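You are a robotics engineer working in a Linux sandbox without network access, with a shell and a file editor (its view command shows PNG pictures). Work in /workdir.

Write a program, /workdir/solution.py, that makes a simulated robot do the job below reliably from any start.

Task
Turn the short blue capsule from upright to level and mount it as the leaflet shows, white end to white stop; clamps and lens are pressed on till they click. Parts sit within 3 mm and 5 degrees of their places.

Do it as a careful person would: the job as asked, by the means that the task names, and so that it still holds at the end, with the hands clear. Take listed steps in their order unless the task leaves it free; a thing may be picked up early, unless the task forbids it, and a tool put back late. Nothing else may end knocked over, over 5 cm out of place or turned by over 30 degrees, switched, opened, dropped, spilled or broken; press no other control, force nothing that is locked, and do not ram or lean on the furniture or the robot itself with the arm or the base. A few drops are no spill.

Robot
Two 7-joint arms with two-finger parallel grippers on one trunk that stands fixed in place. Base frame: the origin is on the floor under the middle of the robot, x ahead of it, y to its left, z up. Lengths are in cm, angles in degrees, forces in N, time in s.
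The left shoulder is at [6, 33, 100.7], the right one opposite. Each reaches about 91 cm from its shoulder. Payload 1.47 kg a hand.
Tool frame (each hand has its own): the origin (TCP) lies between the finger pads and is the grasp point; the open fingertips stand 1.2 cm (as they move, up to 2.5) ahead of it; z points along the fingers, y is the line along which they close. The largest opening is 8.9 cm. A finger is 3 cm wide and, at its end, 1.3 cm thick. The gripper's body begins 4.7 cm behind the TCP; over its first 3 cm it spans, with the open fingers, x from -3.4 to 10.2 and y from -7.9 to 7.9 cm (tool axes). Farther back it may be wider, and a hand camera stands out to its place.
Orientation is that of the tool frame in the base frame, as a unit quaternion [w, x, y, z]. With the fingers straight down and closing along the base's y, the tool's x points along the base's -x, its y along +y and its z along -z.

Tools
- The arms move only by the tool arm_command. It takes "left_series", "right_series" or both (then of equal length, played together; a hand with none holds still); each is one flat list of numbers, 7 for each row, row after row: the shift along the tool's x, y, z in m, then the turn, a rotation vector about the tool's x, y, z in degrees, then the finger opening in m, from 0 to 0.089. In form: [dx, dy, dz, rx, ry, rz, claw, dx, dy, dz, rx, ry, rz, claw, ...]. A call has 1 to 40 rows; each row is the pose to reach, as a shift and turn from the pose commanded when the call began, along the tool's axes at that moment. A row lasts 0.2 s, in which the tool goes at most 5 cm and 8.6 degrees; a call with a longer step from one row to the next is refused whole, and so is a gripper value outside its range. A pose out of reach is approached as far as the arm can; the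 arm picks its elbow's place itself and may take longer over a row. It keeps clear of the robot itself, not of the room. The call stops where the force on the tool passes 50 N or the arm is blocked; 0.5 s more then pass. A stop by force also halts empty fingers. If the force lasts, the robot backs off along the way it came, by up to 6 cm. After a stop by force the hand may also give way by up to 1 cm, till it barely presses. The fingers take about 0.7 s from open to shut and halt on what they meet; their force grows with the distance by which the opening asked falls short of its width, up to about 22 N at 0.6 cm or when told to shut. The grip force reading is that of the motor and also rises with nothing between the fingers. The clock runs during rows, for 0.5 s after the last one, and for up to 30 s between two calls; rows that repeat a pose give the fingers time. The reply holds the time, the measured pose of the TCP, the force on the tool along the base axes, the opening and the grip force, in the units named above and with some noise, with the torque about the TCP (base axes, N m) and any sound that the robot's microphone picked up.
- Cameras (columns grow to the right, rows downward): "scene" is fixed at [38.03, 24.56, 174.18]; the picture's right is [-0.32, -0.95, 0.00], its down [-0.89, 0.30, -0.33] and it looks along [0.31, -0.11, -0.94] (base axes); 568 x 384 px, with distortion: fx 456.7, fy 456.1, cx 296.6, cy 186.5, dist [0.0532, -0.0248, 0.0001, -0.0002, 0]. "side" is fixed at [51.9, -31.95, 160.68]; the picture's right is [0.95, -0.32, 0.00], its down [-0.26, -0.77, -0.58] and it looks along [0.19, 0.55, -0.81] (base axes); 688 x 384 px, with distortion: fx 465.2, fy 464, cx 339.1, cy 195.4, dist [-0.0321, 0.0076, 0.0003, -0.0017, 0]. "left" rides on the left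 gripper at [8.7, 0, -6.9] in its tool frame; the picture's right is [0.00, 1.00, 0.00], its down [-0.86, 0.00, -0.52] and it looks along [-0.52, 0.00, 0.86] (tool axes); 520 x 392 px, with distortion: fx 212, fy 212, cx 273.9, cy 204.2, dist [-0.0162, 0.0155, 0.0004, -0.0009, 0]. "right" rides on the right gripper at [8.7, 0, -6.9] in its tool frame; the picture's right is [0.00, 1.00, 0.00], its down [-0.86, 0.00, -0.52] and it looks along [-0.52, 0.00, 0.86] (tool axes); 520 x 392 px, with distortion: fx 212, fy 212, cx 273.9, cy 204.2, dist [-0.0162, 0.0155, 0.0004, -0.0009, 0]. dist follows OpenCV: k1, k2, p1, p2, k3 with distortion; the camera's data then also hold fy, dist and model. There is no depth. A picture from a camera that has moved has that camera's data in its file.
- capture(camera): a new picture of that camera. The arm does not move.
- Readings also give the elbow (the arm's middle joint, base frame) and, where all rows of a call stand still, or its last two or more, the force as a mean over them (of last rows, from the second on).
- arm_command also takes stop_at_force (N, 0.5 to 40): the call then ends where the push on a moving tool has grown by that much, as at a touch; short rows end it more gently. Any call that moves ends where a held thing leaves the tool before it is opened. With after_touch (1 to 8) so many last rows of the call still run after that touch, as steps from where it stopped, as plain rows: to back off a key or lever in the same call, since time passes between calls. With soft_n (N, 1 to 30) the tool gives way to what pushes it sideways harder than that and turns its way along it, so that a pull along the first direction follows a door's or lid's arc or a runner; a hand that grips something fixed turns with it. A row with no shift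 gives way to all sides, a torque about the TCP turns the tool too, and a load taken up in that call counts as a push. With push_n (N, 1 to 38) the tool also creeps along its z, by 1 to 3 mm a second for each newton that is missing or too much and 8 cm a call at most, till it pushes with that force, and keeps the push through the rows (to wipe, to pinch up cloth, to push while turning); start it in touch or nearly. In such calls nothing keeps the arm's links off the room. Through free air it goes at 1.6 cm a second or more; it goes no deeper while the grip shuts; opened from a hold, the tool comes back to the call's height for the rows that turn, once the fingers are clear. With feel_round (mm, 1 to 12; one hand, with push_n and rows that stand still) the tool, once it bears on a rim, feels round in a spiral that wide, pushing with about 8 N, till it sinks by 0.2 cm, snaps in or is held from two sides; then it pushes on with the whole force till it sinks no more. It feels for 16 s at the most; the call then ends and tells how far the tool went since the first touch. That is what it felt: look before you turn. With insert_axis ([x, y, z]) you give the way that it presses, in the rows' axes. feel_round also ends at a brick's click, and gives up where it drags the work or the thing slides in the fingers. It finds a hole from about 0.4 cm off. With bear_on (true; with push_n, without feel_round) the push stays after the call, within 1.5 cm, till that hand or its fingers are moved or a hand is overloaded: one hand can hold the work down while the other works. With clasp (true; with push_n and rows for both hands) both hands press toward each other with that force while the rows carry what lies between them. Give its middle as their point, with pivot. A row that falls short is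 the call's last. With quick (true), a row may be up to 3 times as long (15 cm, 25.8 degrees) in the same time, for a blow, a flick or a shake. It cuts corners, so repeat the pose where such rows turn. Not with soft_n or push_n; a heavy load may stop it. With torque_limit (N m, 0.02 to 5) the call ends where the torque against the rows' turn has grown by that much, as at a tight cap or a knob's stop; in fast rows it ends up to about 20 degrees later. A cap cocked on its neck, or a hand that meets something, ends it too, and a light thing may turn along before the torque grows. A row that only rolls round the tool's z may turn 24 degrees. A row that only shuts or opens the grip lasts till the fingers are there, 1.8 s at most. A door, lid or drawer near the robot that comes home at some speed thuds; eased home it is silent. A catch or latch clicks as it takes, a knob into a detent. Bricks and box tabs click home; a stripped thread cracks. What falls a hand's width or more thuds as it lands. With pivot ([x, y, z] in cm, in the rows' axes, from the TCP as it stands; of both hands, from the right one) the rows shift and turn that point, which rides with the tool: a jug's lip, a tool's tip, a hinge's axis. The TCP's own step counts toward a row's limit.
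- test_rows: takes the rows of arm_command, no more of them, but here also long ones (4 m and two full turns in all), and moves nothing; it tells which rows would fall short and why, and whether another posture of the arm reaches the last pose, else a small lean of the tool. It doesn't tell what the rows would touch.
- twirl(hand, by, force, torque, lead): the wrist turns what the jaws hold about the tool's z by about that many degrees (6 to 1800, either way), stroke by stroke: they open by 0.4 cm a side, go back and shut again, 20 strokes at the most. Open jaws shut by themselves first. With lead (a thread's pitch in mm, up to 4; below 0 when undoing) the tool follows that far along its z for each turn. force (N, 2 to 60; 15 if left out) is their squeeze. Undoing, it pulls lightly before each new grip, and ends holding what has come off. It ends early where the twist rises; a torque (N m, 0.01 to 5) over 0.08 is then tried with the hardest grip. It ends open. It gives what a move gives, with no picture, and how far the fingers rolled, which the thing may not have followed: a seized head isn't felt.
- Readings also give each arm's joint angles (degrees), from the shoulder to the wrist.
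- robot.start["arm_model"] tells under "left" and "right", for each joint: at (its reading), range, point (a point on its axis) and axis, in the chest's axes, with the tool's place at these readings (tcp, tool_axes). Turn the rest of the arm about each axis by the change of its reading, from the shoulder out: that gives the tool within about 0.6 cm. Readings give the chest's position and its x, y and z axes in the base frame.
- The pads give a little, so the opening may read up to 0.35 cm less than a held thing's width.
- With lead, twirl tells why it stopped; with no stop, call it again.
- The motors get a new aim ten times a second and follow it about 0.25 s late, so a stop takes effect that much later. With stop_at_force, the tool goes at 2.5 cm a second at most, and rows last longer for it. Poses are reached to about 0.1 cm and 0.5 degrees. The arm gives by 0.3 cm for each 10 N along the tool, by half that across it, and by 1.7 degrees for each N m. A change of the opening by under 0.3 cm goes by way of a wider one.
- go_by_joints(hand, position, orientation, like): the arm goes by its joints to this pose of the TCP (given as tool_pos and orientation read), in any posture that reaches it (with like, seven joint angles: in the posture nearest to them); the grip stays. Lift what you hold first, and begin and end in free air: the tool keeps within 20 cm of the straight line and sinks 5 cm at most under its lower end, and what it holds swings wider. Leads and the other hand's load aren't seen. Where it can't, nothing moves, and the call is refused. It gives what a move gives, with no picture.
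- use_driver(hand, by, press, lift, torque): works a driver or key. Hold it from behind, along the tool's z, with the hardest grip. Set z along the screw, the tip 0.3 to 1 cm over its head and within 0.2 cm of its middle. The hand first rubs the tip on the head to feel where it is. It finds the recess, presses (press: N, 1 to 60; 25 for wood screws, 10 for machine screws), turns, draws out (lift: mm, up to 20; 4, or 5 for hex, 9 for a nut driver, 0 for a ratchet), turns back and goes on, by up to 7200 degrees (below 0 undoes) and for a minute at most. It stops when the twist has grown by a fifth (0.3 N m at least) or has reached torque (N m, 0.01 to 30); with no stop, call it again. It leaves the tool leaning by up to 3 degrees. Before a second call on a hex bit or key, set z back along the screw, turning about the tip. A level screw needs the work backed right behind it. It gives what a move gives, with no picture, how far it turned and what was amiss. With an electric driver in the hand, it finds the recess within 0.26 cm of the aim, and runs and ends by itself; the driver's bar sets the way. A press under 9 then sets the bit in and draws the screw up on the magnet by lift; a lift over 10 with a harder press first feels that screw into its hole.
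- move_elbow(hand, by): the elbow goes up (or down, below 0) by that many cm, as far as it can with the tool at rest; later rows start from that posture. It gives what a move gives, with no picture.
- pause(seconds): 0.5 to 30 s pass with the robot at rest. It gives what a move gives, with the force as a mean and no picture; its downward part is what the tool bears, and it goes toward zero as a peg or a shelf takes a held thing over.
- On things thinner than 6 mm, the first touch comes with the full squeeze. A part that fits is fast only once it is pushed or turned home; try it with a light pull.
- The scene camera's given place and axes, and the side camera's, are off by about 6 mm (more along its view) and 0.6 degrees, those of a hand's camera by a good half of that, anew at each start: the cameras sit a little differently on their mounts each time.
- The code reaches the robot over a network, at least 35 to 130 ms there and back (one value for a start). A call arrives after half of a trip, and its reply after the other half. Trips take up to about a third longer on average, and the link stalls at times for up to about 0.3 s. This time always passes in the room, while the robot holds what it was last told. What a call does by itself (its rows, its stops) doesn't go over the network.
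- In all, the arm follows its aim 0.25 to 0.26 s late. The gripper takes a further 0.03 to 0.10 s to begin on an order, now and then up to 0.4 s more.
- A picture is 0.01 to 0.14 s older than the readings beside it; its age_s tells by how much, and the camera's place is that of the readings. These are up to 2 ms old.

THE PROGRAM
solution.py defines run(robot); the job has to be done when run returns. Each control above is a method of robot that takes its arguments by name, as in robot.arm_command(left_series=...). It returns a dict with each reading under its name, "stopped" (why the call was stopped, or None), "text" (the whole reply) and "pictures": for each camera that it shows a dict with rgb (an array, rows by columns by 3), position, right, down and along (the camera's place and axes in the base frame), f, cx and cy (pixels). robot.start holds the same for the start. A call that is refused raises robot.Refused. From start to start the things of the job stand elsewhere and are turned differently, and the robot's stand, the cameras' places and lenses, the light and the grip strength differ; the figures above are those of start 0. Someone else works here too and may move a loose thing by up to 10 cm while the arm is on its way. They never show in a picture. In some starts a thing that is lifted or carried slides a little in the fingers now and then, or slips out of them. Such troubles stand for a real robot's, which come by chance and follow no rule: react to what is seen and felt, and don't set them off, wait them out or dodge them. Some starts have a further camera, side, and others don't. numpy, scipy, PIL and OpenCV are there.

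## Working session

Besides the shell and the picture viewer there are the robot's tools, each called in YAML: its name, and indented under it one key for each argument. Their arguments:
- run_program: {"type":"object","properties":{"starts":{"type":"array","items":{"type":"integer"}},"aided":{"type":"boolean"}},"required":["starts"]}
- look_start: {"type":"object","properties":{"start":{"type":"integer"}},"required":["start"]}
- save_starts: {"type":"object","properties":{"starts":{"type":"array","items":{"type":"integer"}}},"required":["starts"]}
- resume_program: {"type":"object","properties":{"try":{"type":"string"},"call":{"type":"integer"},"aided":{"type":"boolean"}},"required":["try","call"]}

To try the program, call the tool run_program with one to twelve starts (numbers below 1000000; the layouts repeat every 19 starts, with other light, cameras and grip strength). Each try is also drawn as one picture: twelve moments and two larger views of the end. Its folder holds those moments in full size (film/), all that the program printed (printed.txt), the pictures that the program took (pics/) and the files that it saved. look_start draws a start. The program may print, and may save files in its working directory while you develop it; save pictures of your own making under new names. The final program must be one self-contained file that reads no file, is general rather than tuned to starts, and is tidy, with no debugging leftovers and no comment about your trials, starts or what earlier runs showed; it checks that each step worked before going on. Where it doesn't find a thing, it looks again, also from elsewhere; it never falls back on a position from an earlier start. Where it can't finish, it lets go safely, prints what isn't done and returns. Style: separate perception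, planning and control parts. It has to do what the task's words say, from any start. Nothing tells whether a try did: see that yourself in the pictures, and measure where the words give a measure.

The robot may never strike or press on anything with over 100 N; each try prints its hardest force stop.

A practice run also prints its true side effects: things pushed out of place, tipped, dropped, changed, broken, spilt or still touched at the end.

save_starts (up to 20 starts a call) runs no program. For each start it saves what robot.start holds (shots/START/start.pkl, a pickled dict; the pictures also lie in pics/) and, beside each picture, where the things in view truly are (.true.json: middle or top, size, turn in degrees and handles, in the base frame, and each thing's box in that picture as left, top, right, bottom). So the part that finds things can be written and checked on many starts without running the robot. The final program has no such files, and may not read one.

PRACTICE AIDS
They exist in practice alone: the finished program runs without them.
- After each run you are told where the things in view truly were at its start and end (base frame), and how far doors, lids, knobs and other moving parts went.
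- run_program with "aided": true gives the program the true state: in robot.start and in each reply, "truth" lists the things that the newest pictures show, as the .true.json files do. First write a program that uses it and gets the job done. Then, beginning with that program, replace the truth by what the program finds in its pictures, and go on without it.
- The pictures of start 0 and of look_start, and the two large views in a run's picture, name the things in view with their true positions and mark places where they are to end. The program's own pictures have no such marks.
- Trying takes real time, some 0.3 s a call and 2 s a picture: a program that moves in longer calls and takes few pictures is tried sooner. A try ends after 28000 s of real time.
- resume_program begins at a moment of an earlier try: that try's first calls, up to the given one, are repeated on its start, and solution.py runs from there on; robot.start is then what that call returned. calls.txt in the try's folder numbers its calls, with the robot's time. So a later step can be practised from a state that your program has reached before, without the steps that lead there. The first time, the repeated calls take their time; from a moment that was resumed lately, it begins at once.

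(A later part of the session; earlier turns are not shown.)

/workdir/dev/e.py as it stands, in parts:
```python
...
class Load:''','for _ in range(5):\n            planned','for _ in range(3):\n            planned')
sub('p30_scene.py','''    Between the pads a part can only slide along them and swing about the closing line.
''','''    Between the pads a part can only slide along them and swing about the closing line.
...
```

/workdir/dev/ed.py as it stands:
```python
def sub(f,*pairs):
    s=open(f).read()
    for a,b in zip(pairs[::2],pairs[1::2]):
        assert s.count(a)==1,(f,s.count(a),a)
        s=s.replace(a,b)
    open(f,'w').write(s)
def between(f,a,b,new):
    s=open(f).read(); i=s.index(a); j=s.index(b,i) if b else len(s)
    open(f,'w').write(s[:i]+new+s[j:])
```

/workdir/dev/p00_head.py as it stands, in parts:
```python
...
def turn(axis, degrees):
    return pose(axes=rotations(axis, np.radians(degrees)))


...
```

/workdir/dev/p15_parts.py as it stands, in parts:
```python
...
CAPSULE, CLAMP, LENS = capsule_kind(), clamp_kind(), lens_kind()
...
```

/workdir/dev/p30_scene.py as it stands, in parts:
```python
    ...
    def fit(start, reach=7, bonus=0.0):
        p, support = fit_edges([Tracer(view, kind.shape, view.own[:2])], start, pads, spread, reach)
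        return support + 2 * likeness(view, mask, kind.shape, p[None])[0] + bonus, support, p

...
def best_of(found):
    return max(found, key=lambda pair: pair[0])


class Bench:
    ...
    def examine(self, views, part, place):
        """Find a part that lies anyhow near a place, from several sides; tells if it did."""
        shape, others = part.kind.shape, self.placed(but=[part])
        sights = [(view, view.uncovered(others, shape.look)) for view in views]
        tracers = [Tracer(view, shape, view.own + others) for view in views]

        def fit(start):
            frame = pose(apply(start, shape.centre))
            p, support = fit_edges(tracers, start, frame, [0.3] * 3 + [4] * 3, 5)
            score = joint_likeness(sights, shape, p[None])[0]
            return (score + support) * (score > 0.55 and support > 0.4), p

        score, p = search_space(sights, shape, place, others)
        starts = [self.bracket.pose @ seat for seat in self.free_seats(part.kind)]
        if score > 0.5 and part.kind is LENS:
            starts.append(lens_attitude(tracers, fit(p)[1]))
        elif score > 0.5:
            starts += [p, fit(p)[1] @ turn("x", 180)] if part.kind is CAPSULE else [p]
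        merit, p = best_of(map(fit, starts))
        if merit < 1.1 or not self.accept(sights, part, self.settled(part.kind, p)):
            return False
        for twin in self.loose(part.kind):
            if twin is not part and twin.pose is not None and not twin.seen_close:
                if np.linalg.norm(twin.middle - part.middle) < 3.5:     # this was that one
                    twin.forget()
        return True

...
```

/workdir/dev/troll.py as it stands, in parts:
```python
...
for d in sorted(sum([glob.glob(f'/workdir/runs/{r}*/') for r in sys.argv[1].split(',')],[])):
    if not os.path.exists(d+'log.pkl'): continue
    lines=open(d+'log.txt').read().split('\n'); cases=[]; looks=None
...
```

```bash
cd /workdir/dev; export OMP_NUM_THREADS=1 OPENBLAS_NUM_THREADS=1; sed -i "s/if not os.path.exists(d+'log.pkl'): continue/if not (os.path.exists(d+'log.pkl') and os.path.exists(d+'log.txt')): continue/" troll.py
(timeout 560 python troll.py 02,03 0 2 > o1.txt 2>&1 &) ; timeout 560 python troll.py 02,03 1 2 > o2.txt 2>&1; sleep 15; cat o1.txt o2.txt | sort | cut -c1-220
```

```text
024_start9 [20, 21, 22] old 1.71 roll -5 new 1.71 roll -5 x.z 0.16 true [9] 8.3s 1.7 1.7 1.3 1.2 1.2 1.3 1.4 1.7 1.7 1.6 1.6 1.5 1.4 1.3 1.3 1.2 1.5 1.6
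024_start9 [28, 29, 30] old 1.85 roll -12 new 1.85 roll -12 x.z 0.14 true [13] 8.3s 1.9 1.8 1.4 1.1 1.1 1.2 1.2 1.4 1.7 1.7 1.8 1.6 1.3 1.2 1.2 1.2 1.3 1.8
025_start11 [18, 19, 20] old 1.66 roll -5 new 1.66 roll -5 x.z 0.01 true [0] 8.7s 1.7 1.6 1.3 1.1 1.2 1.2 1.2 1.5 1.5 1.5 1.6 1.4 1.3 1.2 1.2 1.1 1.4 1.4
025_start11 [23, 24, 25] old 1.74 roll -5 new 1.74 roll -5 x.z 0.00 true [0] 8.8s 1.7 1.6 1.3 1.1 1.2 1.1 1.2 1.5 1.5 1.5 1.5 1.4 1.2 1.2 1.2 1.2 1.4 1.4
025_start11 [28, 29, 30] old 1.75 roll -3 new 1.75 roll -3 x.z 0.01 true [0] 8.5s 1.8 1.7 1.3 1.1 1.1 1.2 1.3 1.5 1.7 1.7 1.6 1.6 1.3 1.2 1.2 1.2 1.4 1.7
025_start11 [33, 34, 35] old 1.75 roll 0 new 1.75 roll 0 x.z 0.01 true [0] 8.7s 1.7 1.7 1.2 1.1 1.1 1.2 1.4 1.3 1.7 1.7 1.7 1.4 1.3 1.2 1.1 1.2 1.3 1.7
025_start11 [38, 39, 40] old 1.76 roll -4 new 1.76 roll -4 x.z 0.01 true [0] 8.6s 1.8 1.7 1.5 1.1 1.1 1.2 1.3 1.6 1.6 1.7 1.7 1.6 1.3 1.2 1.2 1.1 1.5 1.6
025_start11 [43, 44, 45] old 1.69 roll -3 new 1.72 roll 5 x.z 0.01 true [0] 8.3s 1.7 1.7 1.4 1.1 1.1 1.2 1.3 1.5 1.6 1.6 1.7 1.6 1.2 1.2 1.2 1.1 1.5 1.6
025_start11 [48, 49, 50] old 1.78 roll 0 new 1.80 roll 0 x.z 0.00 true [0] 8.2s 1.8 1.7 1.3 1.2 1.2 1.2 1.3 1.5 1.7 1.7 1.7 1.4 1.3 1.2 1.2 1.1 1.4 1.7
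025_start11 [53, 54, 55] old 1.73 roll -4 new 1.73 roll -4 x.z 0.01 true [0] 8.4s 1.7 1.7 1.4 1.1 1.1 1.2 1.3 1.5 1.6 1.6 1.6 1.5 1.3 1.3 1.2 1.1 1.4 1.5
025_start11 [58, 59, 60] old 1.80 roll -2 new 1.80 roll -2 x.z 0.01 true [0] 7.4s 1.8 1.7 1.3 1.2 1.2 1.1 1.3 1.5 1.7 1.7 1.7 1.6 1.3 1.2 1.1 1.1 1.3 1.7
025_start11 [63, 64, 65] old 1.68 roll -5 new 1.68 roll -5 x.z 0.01 true [0] 8.4s 1.7 1.7 1.4 1.1 1.2 1.1 1.2 1.5 1.5 1.6 1.6 1.5 1.3 1.2 1.2 1.2 1.4 1.5
025_start11 [68, 69, 70] old 1.83 roll 0 new 1.83 roll 0 x.z 0.01 true [0] 7.5s 1.8 1.8 1.4 1.2 1.2 1.2 1.3 1.6 1.8 1.8 1.8 1.5 1.4 1.2 1.1 1.1 1.4 1.8
025_start11 [73, 74, 75] old 1.72 roll -4 new 1.72 roll -4 x.z 0.01 true [0] 7.2s 1.7 1.7 1.4 1.1 1.1 1.2 1.2 1.6 1.5 1.6 1.6 1.5 1.3 1.2 1.2 1.1 1.4 1.5
025_start4 [12, 13, 14] old 1.76 roll 138 new 1.77 roll 138 x.z -0.01 true [141] 6.1s 1.8 1.8 1.5 1.5 1.5 1.2 1.2 1.4 1.6 1.5 1.5 1.3 1.3 1.2 0.0 1.2 1.4 1.8
026_start11 [12, 13, 14] old 1.80 roll 1 new 1.80 roll 1 x.z 0.00 true [0] 6.0s 1.8 1.8 1.4 1.4 1.1 1.2 1.3 1.4 1.7 1.7 1.7 1.6 1.5 1.2 1.2 1.2 1.4 1.8
026_start18 [18, 19, 20] old 1.77 roll -1 new 1.77 roll -1 x.z 0.15 true [9] 7.4s 1.8 1.7 1.3 1.2 0.0 1.5 1.5 1.6 1.7 1.7 1.7 1.5 1.4 0.0 1.2 1.3 1.5 1.6
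026_start8 [25, 26, 27] old 1.72 roll 1 new 1.72 roll -159 x.z 0.00 true [0] 6.8s 1.7 1.7 1.7 1.6 0.0 0.0 1.2 1.5 1.6 1.7 1.6 1.5 1.4 0.0 0.0 1.3 1.6 1.7
026_start8 [8, 9, 10] old 1.70 roll 96 new 1.72 roll 93 x.z -0.01 true [90] 7.3s 1.7 1.6 1.5 1.3 1.1 1.2 1.2 1.5 1.6 1.5 1.4 1.3 0.0 0.0 1.1 1.0 1.5 1.7
031_start0 [13, 14, 15] old 1.82 roll -0 new 1.82 roll -0 x.z 0.15 true [9] 7.0s 1.8 1.8 1.2 1.2 1.1 1.3 1.5 1.5 1.8 1.8 1.7 1.4 1.3 1.2 1.2 1.3 1.3 1.8
031_start1 [11, 12, 13] old 1.80 roll -1 new 1.80 roll -0 x.z -0.11 true [7] 6.2s 1.8 1.8 1.5 0.0 1.1 1.2 1.5 1.6 1.8 1.7 1.8 1.6 1.2 1.1 1.2 1.4 1.5 1.6
031_start3 [13, 14, 15] old 1.82 roll -1 new 1.82 roll -1 x.z -0.01 true [0] 7.3s 1.8 1.8 1.5 1.4 0.0 1.4 1.6 1.7 1.7 1.8 1.8 1.7 1.5 0.0 1.2 1.4 1.5 1.7
031_start5 [12, 13, 14] old 1.71 roll -1 new 1.71 roll -1 x.z 0.02 true [0] 8.0s 1.7 1.5 1.4 1.3 1.1 0.0 1.3 1.5 1.6 1.7 1.6 1.6 1.5 1.3 0.0 1.2 1.4 1.5
031_start7 [12, 13, 14] old 1.59 roll 1 new 1.60 roll 1 x.z 0.00 true [0] 7.4s 1.6 1.5 1.2 0.0 0.0 1.5 1.4 1.4 1.5 1.5 1.5 1.4 1.1 0.0 1.2 1.2 1.3 1.5
031_start8 [104, 105, 106] old 1.57 roll -75 new 1.61 roll -71 x.z 0.01 true [68] 6.6s 1.6 1.5 1.4 1.1 1.0 0.0 0.0 1.2 1.5 1.5 1.4 1.4 1.3 1.2 0.0 1.2 1.3 1.6
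031_start8 [16, 17, 18] old 1.61 roll -66 new 1.64 roll -74 x.z 0.01 true [68] 7.0s 1.6 1.5 1.2 1.1 0.0 0.0 0.0 1.3 1.5 1.6 1.5 1.4 1.3 1.4 1.3 0.0 1.5 1.6
031_start8 [24, 25, 26] old 1.55 roll -74 new 1.57 roll -73 x.z -0.01 true [68] 7.4s 1.6 1.5 1.4 1.1 1.1 0.0 1.1 1.3 1.5 1.5 1.5 1.5 1.3 1.2 0.0 1.2 1.3 1.6
031_start8 [32, 33, 34] old 1.78 roll -68 new 1.78 roll -68 x.z -0.00 true [68] 7.0s 1.8 1.8 1.2 1.1 0.0 0.0 0.0 1.3 1.7 1.7 1.7 1.5 1.4 1.3 0.0 0.0 1.3 1.8
031_start8 [40, 41, 42] old 1.76 roll -68 new 1.76 roll -67 x.z 0.00 true [68] 7.2s 1.8 1.7 0.0 1.1 1.1 0.0 1.1 1.2 1.6 1.7 1.7 1.5 1.3 1.3 0.0 1.2 1.3 1.8
031_start8 [48, 49, 50] old 1.69 roll -67 new 1.70 roll -69 x.z 0.01 true [68] 7.1s 1.7 1.7 0.0 1.1 1.1 0.0 1.0 1.2 1.6 1.6 1.6 1.5 1.2 1.3 0.0 1.2 1.3 1.7
031_start8 [56, 57, 58] old 1.72 roll -67 new 1.72 roll -67 x.z 0.00 true [68] 7.5s 1.7 1.6 1.1 1.1 0.0 0.0 1.1 1.3 1.5 1.6 1.6 1.4 1.2 1.3 0.0 1.2 1.3 1.6
031_start8 [64, 65, 66] old 1.68 roll -68 new 1.68 roll -68 x.z 0.00 true [68] 7.4s 1.7 1.7 1.2 1.1 1.1 0.0 1.0 1.2 1.6 1.6 1.6 1.4 1.3 1.4 1.4 1.1 1.3 1.7
031_start8 [72, 73, 74] old 1.67 roll -74 new 1.67 roll -74 x.z -0.01 true [68] 7.8s 1.7 1.6 1.5 1.1 1.1 0.0 0.0 1.2 1.6 1.6 1.5 1.5 1.3 1.3 0.0 1.2 0.0 1.6
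031_start8 [8, 9, 10] old 1.73 roll -70 new 1.73 roll -70 x.z -0.01 true [68] 6.4s 1.7 1.7 0.0 0.0 0.0 0.0 0.0 0.0 1.6 1.6 1.6 1.5 1.2 0.0 0.0 0.0 0.0 1.7
031_start8 [80, 81, 82] old 1.75 roll -71 new 1.78 roll -69 x.z -0.01 true [68] 6.9s 1.8 1.7 1.5 1.1 0.0 0.0 1.1 0.0 1.6 1.7 1.6 1.6 1.2 1.3 0.0 1.2 0.0 1.7
031_start8 [88, 89, 90] old 1.69 roll -72 new 1.69 roll -72 x.z -0.00 true [68] 6.3s 1.7 1.6 1.5 1.1 1.1 0.0 1.0 1.2 1.5 1.6 1.6 1.5 1.3 1.3 0.0 1.2 1.3 1.7
031_start8 [96, 97, 98] old 1.61 roll -71 new 1.64 roll -77 x.z -0.00 true [68] 6.6s 1.6 1.5 1.3 1.1 1.1 0.0 1.1 1.4 1.6 1.5 1.4 1.4 1.3 1.3 1.2 1.2 1.5 1.6
034_start115 [11, 12, 13] old 1.90 roll 1 new 1.90 roll 1 x.z -0.01 true [] 6.0s 1.9 1.7 1.6 1.4 0.0 1.2 1.3 1.7 1.8 1.8 1.8 1.7 1.6 1.3 0.0 1.2 1.6 1.9
034_start115 [19, 20, 21] old 1.87 roll -2 new 1.87 roll -2 x.z -0.01 true [] 7.0s 1.9 1.8 1.5 1.4 1.0 0.0 1.4 1.5 1.7 1.8 1.8 1.6 1.5 1.2 0.0 1.2 1.4 1.8
034_start115 [29, 30, 31] old 1.74 roll 123 new 1.74 roll 123 x.z -0.14 true [] 6.8s 1.7 1.7 1.4 1.4 1.3 1.1 1.1 0.0 1.5 1.5 1.5 1.3 1.2 1.0 1.0 0.0 1.3 1.7
034_start133 [11, 12, 13] old 1.92 roll -4 new 1.92 roll -4 x.z 1.00 true [] 6.0s 1.9 1.9 1.7 0.0 0.0 0.0 1.1 1.6 1.8 1.8 1.8 1.8 1.1 0.0 0.0 0.0 1.6 1.8
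035_start302 [21, 22, 23] old 1.85 roll -0 new 1.85 roll -0 x.z -0.01 true [] 6.2s 1.8 1.8 1.6 1.5 1.3 0.0 1.6 1.8 1.8 1.8 1.8 1.7 1.7 1.6 0.0 1.3 1.5 1.8
035_start302 [29, 30, 31] old 1.85 roll -0 new 1.85 roll 0 x.z -0.02 true [] 7.7s 1.9 1.6 1.5 1.5 1.4 0.0 1.5 1.7 1.8 1.8 1.8 1.7 1.7 1.6 0.0 1.4 1.5 1.8
035_start302 [38, 39, 40] old 1.69 roll -12 new 1.69 roll -12 x.z 0.25 true [] 5.7s 1.7 1.5 1.3 1.2 1.1 0.0 0.0 1.5 1.6 1.6 1.6 1.5 1.4 1.3 1.3 0.0 1.5 1.6
035_start307 [18, 19, 20] old 1.79 roll 179 new 1.82 roll 174 x.z -0.01 true [] 6.0s 1.8 1.8 1.4 1.2 0.0 1.5 1.6 1.7 1.8 1.8 1.8 1.5 1.4 0.0 1.3 1.4 1.6 1.7
035_start309 [12, 13, 14] old 1.85 roll -141 new 1.85 roll -141 x.z -0.01 true [] 5.7s 1.8 1.8 1.4 1.2 1.1 1.3 1.4 1.4 1.6 1.6 1.6 1.3 1.2 0.0 1.5 1.6 1.6 1.8
036_start302 [21, 22, 23] old 1.78 roll 68 new 1.78 roll -114 x.z -0.00 true [] 6.0s 1.8 1.8 1.2 1.3 0.0 1.2 1.3 1.6 1.8 1.8 1.7 0.0 1.2 0.0 0.0 1.1 1.4 1.8
036_start302 [45, 46, 47] old 1.72 roll -88 new 1.72 roll -88 x.z -0.01 true [] 6.2s 1.6 1.5 1.5 1.4 0.0 0.0 1.2 1.7 1.7 1.7 1.5 1.4 1.4 0.0 0.0 1.0 1.5 1.6
036_start312 [8, 9, 10] old 1.74 roll 136 new 1.74 roll 137 x.z -0.01 true [] 7.4s 1.7 1.7 1.6 1.6 1.6 1.2 1.2 1.3 1.6 1.6 1.6 1.4 1.4 1.2 1.0 1.1 1.4 1.7
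037_start317 [44, 45, 46] old 1.80 roll -1 new 1.80 roll -1 x.z 0.00 true [] 4.9s 1.8 1.8 1.4 1.2 1.2 1.2 1.4 1.5 1.8 1.8 1.8 1.5 1.3 1.3 1.2 1.2 1.4 1.7
037_start317 [53, 54, 55] old 1.36 roll -176 new 1.74 roll 139 x.z -0.00 true [] 4.7s 1.4 1.4 1.4 1.3 0.0 1.4 1.6 1.7 1.6 1.3 1.2 1.2 1.1 0.0 1.4 1.7 1.7 1.7
037_start317 [59, 60, 61] old 1.52 roll -66 new 1.54 roll 150 x.z -0.01 true [] 6.5s 1.3 1.4 1.4 1.3 1.3 0.0 0.0 0.0 1.5 1.5 1.5 1.5 1.5 1.4 1.3 1.3 1.3 1.5
037_start317 [66, 67, 68] old 1.51 roll -67 new 1.67 roll 141 x.z 0.02 true [] 6.2s 1.3 1.6 1.6 1.5 1.3 0.0 1.1 0.0 1.4 1.4 1.7 1.6 1.6 1.4 1.3 1.3 0.0 1.5
037_start317 [73, 74, 75] old 1.77 roll 137 new 1.78 roll 139 x.z -0.00 true [] 5.1s 1.8 1.8 1.6 1.4 1.3 0.0 0.0 1.4 1.7 1.7 1.7 1.2 1.3 0.0 0.0 0.0 1.4 1.8
037_start317 [8, 9, 10] old 1.78 roll -111 new 1.78 roll -112 x.z -0.01 true [] 5.4s 1.8 1.8 0.0 0.0 0.0 1.2 1.2 1.4 1.6 1.6 1.6 0.0 1.2 0.0 1.4 1.4 1.7 1.8
037_start317 [81, 82, 83] old 1.70 roll 139 new 1.74 roll 137 x.z -0.01 true [] 4.9s 1.7 1.7 1.4 1.4 1.4 1.5 1.4 1.4 1.6 1.6 1.6 1.2 1.2 1.2 1.3 0.0 1.3 1.7
037_start320 [29, 30, 31] old 1.76 roll 4 new 1.76 roll 4 x.z -0.00 true [] 4.6s 1.8 1.6 1.4 1.3 1.2 1.3 1.4 1.4 1.7 1.7 1.7 1.5 1.4 1.3 1.2 1.3 1.3 1.7
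```

```bash
cd /workdir/dev; python - <<'P'
from ed import *
sub('p30_scene.py','''        merit, p = best_of(map(fit, starts))
        if merit < 1.1''','''        merit, p = best_of(map(fit, starts))
        if part.kind is CAPSULE and 0 < merit < 1.6:    # its roll hardly shows in its colours
            rolled = best_of(fit(p @ turn("x", roll)) for roll in range(20, 360, 20))
            merit, p = rolled if rolled[0] > merit + 0.05 else (merit, p)
        if merit < 1.1''')
P
cd /workdir/runs; for s in 326 323 320; do echo "=== $s"; grep -nE "^(==|>>|ROUTE)|SETTLED|  (SEAT|HOLDS)" 037_start$s/log.txt | cut -c1-200 | head -70; done
```

```text
=== 326
1:== overview
17:== inspect
42:== inspect
49:ROUTE capsule left g34 c=0.2 q=[ 62  49  -2  63 -54  52 -92] at [ 54.99 -27.65  82.48] up[1. 0. 0.] -> left g34 c=0.8 q=[ 47  61   5  56   8  24 -18] at [ 59.83 -33.    76.22] up[0. 0. 1.] DOWN 2.2
50:== take
71:== set_down
98:== touch_down
104:== inspect
113:ROUTE capsule right g9 c=0.0 q=[  -4   22    1  103    9   60 -128] at [ 59.54 -32.74  76.22] up[0. 0. 1.] -> right g9 c=0.0 q=[ 17  42   2  75   1  53 -14] at [71.58 -9.99 78.08] up[0. 0. 1.] SEA
114:== take
128:== mount
151:   SEAT = True
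155:== confirm
159:ROUTE clamp left g0 c=0.0 q=[ 19  24  -1  99   0  57 146] at [60.58 15.16 74.  ] up[0. 0. 1.] -> left g0 c=0.0 q=[33 33 -1 85  0 62 32] at [58.31  0.   74.  ] up[0. 0. 1.] DOWN 4.7s
160:== take
180:== set_down
191:== touch_down
197:ROUTE clamp right g0 c=0.0 q=[33 33 -1 86  0 62 32] at [58.31  0.   74.  ] up[0. 0. 1.] -> right g0 c=0.2 q=[ 20  40  -2  73   1  66 -14] at [ 67.83 -12.34  74.85] up[0. 0. 1.] SEAT 4.9s
198:== take
216:== mount
221:>> Trouble: the clamp can't be put there as it is held.
222:== put_aside
223:== set_down
230:== touch_down
236:ROUTE clamp right g1 c=0.0 q=[  32   41   -1   71   10   73 -122] at [58.31  3.   74.  ] up[0. 0. 1.] -> right g1 c=0.1 q=[ 17  32   1  89   3  49 -15] at [ 67.83 -12.34  74.85] up[0. 0. 1.] SEAT 
237:== take
247:>> Trouble: the clamp is no longer where it was.
248:== track_down
249:== overview
256:== examine
271:    SETTLED clamp [63.99 -0.46 74.8 ] [ 1.  0. -0.] 
272:ROUTE clamp left g14 c=0.5 q=[ 30  29   0 129   0 -33   0] at [63.99 -0.46 74.8 ] up[ 1.  0. -0.] -> left g14 c=0.5 q=[ 33  16  -1 121 -56  22 -98] at [58.31  3.   74.  ] up[0. 0. 1.] DOWN 3.0s
273:== take
293:== set_down
304:== touch_down
310:ROUTE clamp right g2 c=0.0 q=[  37   30   -1   92   -7   50 -140] at [58.31  3.   74.  ] up[0. 0. 1.] -> right g2 c=0.5 q=[ 32  33 -19  89  16  50 157] at [ 67.68 -12.58  74.85] up[0. 0. 1.] SEAT 
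311:== take
330:== mount
359:   HOLDS = True
362:   SEAT = True
366:== confirm
370:ROUTE clamp left g0 c=0.0 q=[ 0 32  2 87 -1 61 68] at [67.47 31.32 74.  ] up[0. 0. 1.] -> left g0 c=0.0 q=[30 30  0 90  0 60 30] at [58.31  3.   74.  ] up[0. 0. 1.] DOWN 1.2s
371:== take
389:== set_down
399:== touch_down
405:ROUTE clamp right g3 c=0.0 q=[ 36  25   2 102 -21  39  52] at [58.31  3.   74.  ] up[0. 0. 1.] -> right g3 c=0.1 q=[ 20  44  -1  73   7  44 -17] at [75.52 -7.6  74.85] up[0. 0. 1.] SEAT 1.5s
406:== take
425:== mount
452:   HOLDS = True
455:   SEAT = True
459:== confirm
463:ROUTE lens right g3 c=0.2 q=[ 31  50   1  64 -12  48  32] at [71.92  4.1  74.  ] up[0. 0. 1.] -> right g3 c=0.1 q=[ 19  35  -1  89   8  36 -19] at [71.75 -9.87 80.42] up[0. 0. 1.] SEAT 8.8s
464:== take
478:== mount
505:   HOLDS = True
508:   SEAT = True
511:== confirm
517:>> Done: capsule, both clamps and lens are mounted.
=== 323
1:== overview
19:== inspect
26:== inspect
35:ROUTE capsule left g30 c=0.6 q=[ 46  26   0 104 -87  43 -63] at [60.66 -7.24 82.48] up[1. 0. 0.] -> left g30 c=0.1 q=[ 16  33   1  95  33  31 -61] at [71.17  9.27 78.08] up[0. 0. 1.] SEAT 1.7s
36:== take
61:== mount
110:   SEAT = True
114:== confirm
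119:ROUTE clamp left g0 c=0.0 q=[  7  26   1  96   0  58 -82] at [63.96 25.33 74.  ] up[0. 0. 1.] -> left g0 c=0.2 q=[ 17  42   1  71   0  68 146] at [68.48 12.91 74.85] up[0. 0. 1.] SEAT 4.5s
120:== take
137:== mount
167:   HOLDS = True
170:   SEAT = True
174:== confirm
179:ROUTE clamp left g3 c=0.0 q=[  2  36  -1  81 -20  70 112] at [67.02 38.84 74.  ] up[0. 0. 1.] -> left g3 c=0.1 q=[ 18  44   1  72  14  48 -41] at [73.8   5.87 74.85] up[0. 0. 1.] SEAT 1.2s
180:== take
196:== mount
234:   HOLDS = True
237:   SEAT = True
241:== confirm
246:ROUTE lens left g1 c=0.3 q=[-12  29   0  96  -2  46   9] at [68.04 46.06 74.  ] up[0. 0. 1.] -> left g1 c=0.2 q=[ 18  42   2  75   1  54 -14] at [71.34  9.52 80.42] up[0. 0. 1.] SEAT 7.4s
247:== take
262:>> Trouble: the fingers did not close on the lens.
265:== track_down
266:== overview
272:== examine
287:    SETTLED lens [62.38 42.89 74.  ] [-0. -0.  1.] 
288:ROUTE lens left g2 c=0.3 q=[-9 33  0 85 -1 72 -6] at [62.38 42.89 74.  ] up[0. 0. 1.] -> left g2 c=0.2 q=[ 17  46   0  67   9  62 121] at [71.34  9.52 80.42] up[0. 0. 1.] SEAT 7.3s
289:== take
303:== mount
339:   SEAT = False
369:   HOLDS = True
372:   SEAT = True
375:== confirm
382:>> Done: capsule, both clamps and lens are mounted.
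=== 320
1:== overview
20:== inspect
28:== inspect
35:ROUTE capsule left g17 c=1.7 q=[  48   64   35   68 -124   95  121] at [ 54.79 -24.83  82.48] up[1. 0. 0.] -> left g17 c=0.2 q=[  35   50   -2   58    1   72 -110] at [63.24 -4.88 78.08] up[0. 0. 1
36:== take
63:== mount
71:>> Trouble: the capsule can't be put there as it is held.
72:== put_aside
73:== set_down
105:== touch_down
111:== inspect
117:ROUTE capsule left g22 c=0.0 q=[  6  16   0 114 -12  47  74] at [59.78 30.26 76.22] up[0. 0. 1.] -> left g22 c=0.0 q=[38 47 -2 65 -9 66 76] at [63.24 -4.88 78.08] up[0. 0. 1.] SEAT 2.4s
118:== take
136:== mount
153:>> Trouble: the capsule slipped out of the fingers.
156:== track_down
157:== overview
164:== examine
183:    SETTLED capsule [63.21 -5.06 78.04] [-0.    0.06  1.  ] 
184:ROUTE capsule right g16 c=0.0 q=[28 37 -2 81 -3 61 -9] at [63.21 -5.06 78.04] up[-0.   0.1  1. ] -> right g16 c=0.0 q=[ 25  38   1  79  -1  63 -10] at [63.15 -4.98 78.08] up[0. 0. 1.] SEAT 5.3s
185:== take
200:== mount
208:   SEAT = True
212:== confirm
217:ROUTE clamp left g0 c=0.0 q=[ 23  27  -1  94   1  59 120] at [60.42 10.46 74.  ] up[0. 0. 1.] -> left g0 c=0.2 q=[37 46  1 63 -1 71 74] at [59.41 -7.71 74.85] up[0. 0. 1.] SEAT 5.8s
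218:== take
236:== mount
263:   HOLDS = True
266:   SEAT = True
270:== confirm
274:ROUTE clamp left g1 c=0.1 q=[  8  49   2  60   8  67 -62] at [74.97 19.26 74.  ] up[0. 0. 1.] -> left g1 c=0.5 q=[34 51 -2 56 -8 70 72] at [66.9  -2.06 74.85] up[0. 0. 1.] SEAT 1.4s
275:== take
289:>> Trouble: the clamp is no longer where it was.
291:== track_down
292:== overview
299:== examine
316:    SETTLED clamp [77.15  4.44 74.8 ] [1. 0. 0.] 
317:ROUTE clamp left g14 c=0.9 q=[   4   49    9   76   64   46 -107] at [77.15  4.44 74.8 ] up[1. 0. 0.] -> left g14 c=1.3 q=[ 31  23   7 107 129 -30  77] at [58.31 12.   74.  ] up[0. 0. 1.] DOWN 1.8
318:== take
335:== set_down
351:== touch_down
357:ROUTE clamp right g1 c=0.0 q=[43 43  0 71 -8 59 46] at [58.31 12.   74.  ] up[0. 0. 1.] -> right g1 c=0.1 q=[ 26  39   0  78   2  54 -12] at [67.04 -2.21 74.85] up[0. 0. 1.] SEAT 1.7s
358:== take
376:== mount
403:   HOLDS = True
409:   SEAT = True
413:== confirm
417:ROUTE lens right g1 c=0.3 q=[12 32  1 90  0 47 -2] at [ 69.52 -18.74  74.  ] up[0. 0. 1.] -> right g1 c=0.2 q=[27 30  0 93 -2 47 12] at [63.32 -4.65 80.42] up[0. 0. 1.] SEAT 9.6s
418:== take
432:== mount
463:   HOLDS = True
465:   SEAT = True
468:== confirm
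474:>> Done: capsule, both clamps and lens are mounted.
```

```bash
cd /workdir/dev; cat p10_solid.py p47_route.py; sed -n 1,20p p30_scene.py
```

```text
# ======================================================================
# Models: solids and shapes
# ======================================================================

PLAIN, DARK, BLUE, ORANGE = LOOKS = range(4)


class Solid:
    """A convex body of one colour."""

    def __init__(self, corners, look=PLAIN, smooth=False):
        self.corners, self.look, self.smooth = np.asarray(corners, float), look, smooth
        self.hull = ConvexHull(self.corners)
        planes = np.unique(self.hull.equations.round(4), axis=0)
        self.normals, self.offsets = planes[:, :3], -planes[:, 3]
        self.centre = (self.corners.min(0) + self.corners.max(0)) / 2
        self.half_size = self.corners.max(0) - self.centre
        self.radius = np.linalg.norm(self.corners - self.centre, axis=1).max()

    def moved(self, p):
        return Solid(apply(p, self.corners), self.look, self.smooth)

    def edges(self):
        """For each edge: its ends, the normals of its faces, whether it is sharp, the look."""
        normals = self.hull.equations[:, :3]
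        for face, others in enumerate(self.hull.neighbors):
            for k, other in enumerate(others):
                bend = normals[face] @ normals[other]
                if other > face and bend < 0.99995:
                    a, b = self.corners[np.delete(self.hull.simplices[face], k)]
                    sharp = bend < 0.8 and not self.smooth
                    yield a, b, normals[face], normals[other], sharp, self.look

    def surface(self, spacing):
        """Points spread evenly over the surface, with their normals."""
        faces = self.corners[self.hull.simplices]
        areas = np.linalg.norm(np.cross(*(faces[:, 1:] - faces[:, :1]).swapaxes(0, 1)), axis=1) / 2
        count = max(40, int(areas.sum() / spacing ** 2))
        picks = np.searchsorted(np.cumsum(areas), (np.arange(count) + 0.5) / count * areas.sum())
        mix = np.random.default_rng(0).dirichlet((1, 1, 1), count)
        return np.einsum("nk,nkj->nj", mix, faces[picks]), self.hull.equations[picks, :3]

    def entries(self, eye, rays):
        """How far along each of these rays from eye the solid begins, for rays that meet it."""
        gaps = self.normals @ eye - self.offsets
        rates = np.maximum(-rays @ self.normals[gaps > 0].T, 1e-3)
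        return (gaps[gaps > 0] / rates).max(1, initial=0.0)

    def hides(self, points, eye, margin):
        """Which points lie behind this solid, grown by margin, as seen from eye."""
        rays = eye - points
        along = np.clip(((self.centre - points) * rays).sum(1) / (rays ** 2).sum(1), 0, 1)
        miss = np.linalg.norm(points + along[:, None] * rays - self.centre, axis=1)
        close = np.flatnonzero(miss < self.radius + margin)
        rate = rays[close] @ self.normals.T
        rate[np.abs(rate) < 1e-9] = 1e-9
        reach = (self.offsets + margin - points[close] @ self.normals.T) / rate
        enter = np.where(rate < 0, reach, 0.0).max(1, initial=0.0)
        leave = np.where(rate > 0, reach, 1.0).min(1, initial=1.0)
        hidden = np.zeros(len(points), bool)
        hidden[close] = leave > enter
        return hidden


class Shape:
    """A thing made of solids, with points sampled along its edges and over its faces.

    The anchor is a point well inside its main colour; grain is the size of its details.
    """

    def __init__(self, solids, look=DARK, anchor=(0, 0, 0), grain=0.6):
        self.solids, self.look, self.anchor, self.grain = solids, look, np.array(anchor), grain
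        self.corners = np.concatenate([solid.corners for solid in solids])
        self.centre = (self.corners.min(0) + self.corners.max(0)) / 2
        edges = [edge for solid in solids for edge in solid.edges()]
        counts = [max(1, int(np.linalg.norm(b - a) / grain * 3)) for a, b, *_ in edges]
        part = np.concatenate([(np.arange(n) + 0.5) / n for n in counts])[:, None]
        a, b, self.n1, self.n2, self.sharp, self.edge_looks = (
            np.repeat(np.array(column), counts, axis=0) for column in zip(*edges))
        self.points, self.tangents = a + part * (b - a), unit(b - a)
        faces = [solid.surface(grain) for solid in solids]
        self.skin, self.skin_normals = (np.concatenate(column) for column in zip(*faces))
        self.skin_looks = np.repeat([s.look for s in solids], [len(f[0]) for f in faces])
        self.probes = functools.lru_cache(maxsize=None)(self.probes_from)

    def hides(self, points, eye, margin):
        return np.any([solid.hides(points, eye, margin) for solid in self.solids], axis=0)

    def contains(self, points):
        inside = np.zeros(points.shape[:-1], bool)
        for solid in self.solids:
            close = (np.abs(points - solid.centre) < solid.half_size).all(-1)
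            inside[close] |= (points[close] @ solid.normals.T < solid.offsets).all(1)
        return inside

    def behind(self, points, eye, margin=0.0):
        """Which lines of sight through these points meet the shape, before or after them."""
        return self.hides(eye + (points - eye) * 4, eye, margin)

    def edges_from(self, eye):
        """Indices of the edge points that show from eye, and which of them are outline."""
        rays = unit(eye - self.points)
        facing1, facing2 = (self.n1 * rays).sum(1), (self.n2 * rays).sum(1)
        outline = facing1 * facing2 < 0
        shown = np.flatnonzero(outline | self.sharp & (np.minimum(facing1, facing2) > 0.15))
        shown = shown[~self.hides(self.points[shown], eye, -0.02)]
        return shown, outline[shown]

    def outward(self, indices, eye):
        """Directions across both these edges and the line of sight, away from their solids."""
        across = unit(np.cross(self.tangents[indices], eye - self.points[indices]))
        side = (across * (self.n1[indices] + self.n2[indices])).sum(1, keepdims=True)
        return np.where(side < 0, -across, across)

    def resting(self, turned):
        """The pose of the shape, turned so, on the plane z = 0 and centred over its origin."""
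        x, y, _ = apply(turned, self.centre)
        return shift(-x, -y, -apply(turned, self.corners)[:, 2].min()) @ turned

    def probes_from(self, azimuth, elevation, distance):
        """Groups of (look, points) to test a picture at; look None is the surroundings."""
        eye = self.centre + rotations("z", azimuth) @ rotations("y", -elevation)[:, 0] * distance
        shown = (self.skin_normals * unit(eye - self.skin)).sum(1) > 0.25
        shown[shown] = ~self.hides(self.skin[shown], eye, -0.02)
        groups = [(look, self.skin[shown & (self.skin_looks == look)]) for look in LOOKS]
        edges, outline = self.edges_from(eye)
        around = self.points[edges[outline]] + self.outward(edges[outline], eye) * self.grain
        groups.append((None, around[~self.behind(around, eye, self.grain * 0.6)]))
        return [(look, points[::len(points) // 100 + 1].astype(np.float32))
                for look, points in groups if len(points) > 3]


def mirrored(corners, look, xs=(1,), ys=(1,)):
    return [Solid(corners * (x, y, 1), look) for x in xs for y in ys]


class Router:
    """Chooses the hand and grasp that bring a part to a seat, or at least nearer to one.

    Where no one grasp serves both ends, the part is set down in between and grasped anew.
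    Shunned counts how often each (hand, grasp) has failed.
    """

    RELAY = 4.0     # the cost of setting down in between

    def __init__(self, planner, thing, shunned):
        self.planner, self.thing, self.kind, self.shunned = planner, thing, thing.kind, shunned
        self.obstacles = {hand: planner.obstacles(hand, [thing]) for hand in HANDS}
        self.places = planner.resting_places(thing)

    def price(self, stop):
        return stop.cost + stop.grasp.cost / 2 + self.shunned[stop.hand, stop.grasp]

    def stop(self, hand, grasp, part):
        return self.planner.best_stop(hand, self.kind, grasp, part, self.obstacles[hand])

    def stops(self, grasps, part):
        """The Stops of both hands with these grasps on the part at a pose, the best first."""
        stops = [self.stop(hand, grasp, part) for hand in HANDS for grasp in grasps]
        return sorted(filter(None, stops), key=self.price)

    def serves(self, grasp, rest):
        """Whether a grasp keeps the hand off the bench with the part in this rest."""
        spots = [self.planner.footing(grasp, shift(z=BENCH) @ rest @ symmetry)
                 for symmetry in self.kind.symmetries]
        return any((spot @ grasp.tool)[2, 2] < 0.05
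                   and self.planner.lowest(spot @ grasp.tool, grasp.width) > BENCH + 0.08
                   for spot in spots)

    def link(self, stops, spot):
        """The best Route from one of these Stops to a spot on the bench, or None."""
        pairs = [(stop, self.stop(stop.hand, stop.grasp, self.planner.footing(stop.grasp, spot)))
                 for stop in stops]
        return cheapest(Route(self.thing, a, b, self.price(a) + b.cost) for a, b in pairs if b)

    def relays(self, takes, leaves, rests, to_beat=np.inf):
        """Routes to those spots on the bench from which one of the leaves can be reached."""
        routes = []
        for rest in rests:
            firsts, seconds = ([s for s in stops if self.serves(s.grasp, rest)][:5]
                               for stops in (takes, leaves))
            if not firsts or not seconds:
                continue
            least = self.price(firsts[0]) + self.price(seconds[0]) + self.RELAY
            spots = [pose(place) @ turned for place in self.places
                     for turned in self.kind.turns(rest, 30)]
            for spot in spots if least + 1 < to_beat else ():
                first = self.link(firsts, spot)
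                second = first and self.link(seconds, spot)
                if second:
                    routes.append(replace(first, cost=first.cost + second.cost + self.RELAY))
                    to_beat = min(to_beat, routes[-1].cost)
                    if to_beat < least + 2.5:
                        break
        return routes

    def routes(self, takes):
        """Routes from these Stops to a seat, or to a spot from which one grasp leads there."""
        bench, thing, kind = self.planner.bench, self.thing, self.kind
        seats = [(seat, stop) for seat in bench.seats_for(thing)
                 for stop in self.stops(kind.grasps, bench.bracket.pose @ seat)]
        routes = [Route(thing, take, leave, self.price(take) + self.price(leave), seat)
                  for take in takes for seat, leave in seats
                  if take.hand == leave.hand and take.grasp is leave.grasp]
        leaves = sorted((stop for _, stop in seats), key=self.price)
        to_beat = min((route.cost for route in routes), default=np.inf)
        return routes + self.relays(takes, leaves, kind.rests, to_beat)

    def detours(self, takes):
        """Routes that only lay a part down in the open, a handier way round."""
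        kind, leaves = self.kind, {}
        for place, turned in itertools.product(self.places[:1], kind.turns(kind.rests[-1], 90)):
            for hand, grasp in itertools.product(HANDS, kind.rescues):
                stop = self.stop(hand, grasp, self.planner.footing(grasp, pose(place) @ turned))
                leaves[hand, grasp] = stop or leaves.get((hand, grasp))
        return self.relays(takes, sorted(filter(None, leaves.values()), key=self.price), kind.falls)

    def extractions(self):
        """Routes that only get a part out of a tight spot."""
        part = self.thing.pose
        stops = (self.planner.stop(hand, self.kind, grasp, part, self.obstacles[hand])
                 for grasp in plucks(self.kind, tuple(-part[2, :3].round(2))) for hand in HANDS)
        return [Route(self.thing, stop, None, self.price(stop))
                for stop in itertools.islice(filter(None, stops), 20)]

    def first_free(self, routes):
        """The cheapest of these Routes that an arm has a path to, or None."""
        return next((route for route in sorted(routes, key=lambda route: route.cost)[:12]
                     if self.planner.paths(route.take.hand, PARKED, route.take.joints["clear"])),
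                    None)

    def route(self):
        """The best Route, or None."""
        thing, kind = self.thing, self.kind
        route = None
        if not thing.fallen:
            route = self.first_free(self.routes(self.stops(kind.grasps, thing.pose)))
        if not route:
            takes = self.stops(kind.grasps + kind.rescues, thing.pose)
            route = self.first_free(self.routes(takes)) or self.first_free(self.detours(takes))
        return route or self.first_free(self.extractions())
# ======================================================================
# Perception: the bench and the hand
# ======================================================================

def fit_mount(view, opening):
    """How a hand's camera is off its nominal place, from the fingers' outline: (twist, support)."""
    tracer = Tracer(view, finger_shape(opening), view.own[1:2], outline_only=True)
    fits = [fit_edges([tracer], pose(view.pose[:3, :3] @ offset) @ view.tool, view.pose,
                      [0.4] * 3 + [0.3] * 3, 10)
            for offset in grid((-0.5, 0, 0.5), (-0.4, 0, 0.4), [0])]
    tool, support = max(fits, key=lambda fit: fit[1])
    return to_twist(inverse(tool @ CAMERA) @ view.pose), support


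def between_pads(grip, grasp):
    """The pose in the tool frame that a part takes from grip as the pads close on it."""
    x, _, z, _, swing, _ = to_twist(grip @ grasp.tool)
    return from_twist([x, 0, z, 0, swing, 0]) @ inverse(grasp.tool)
```

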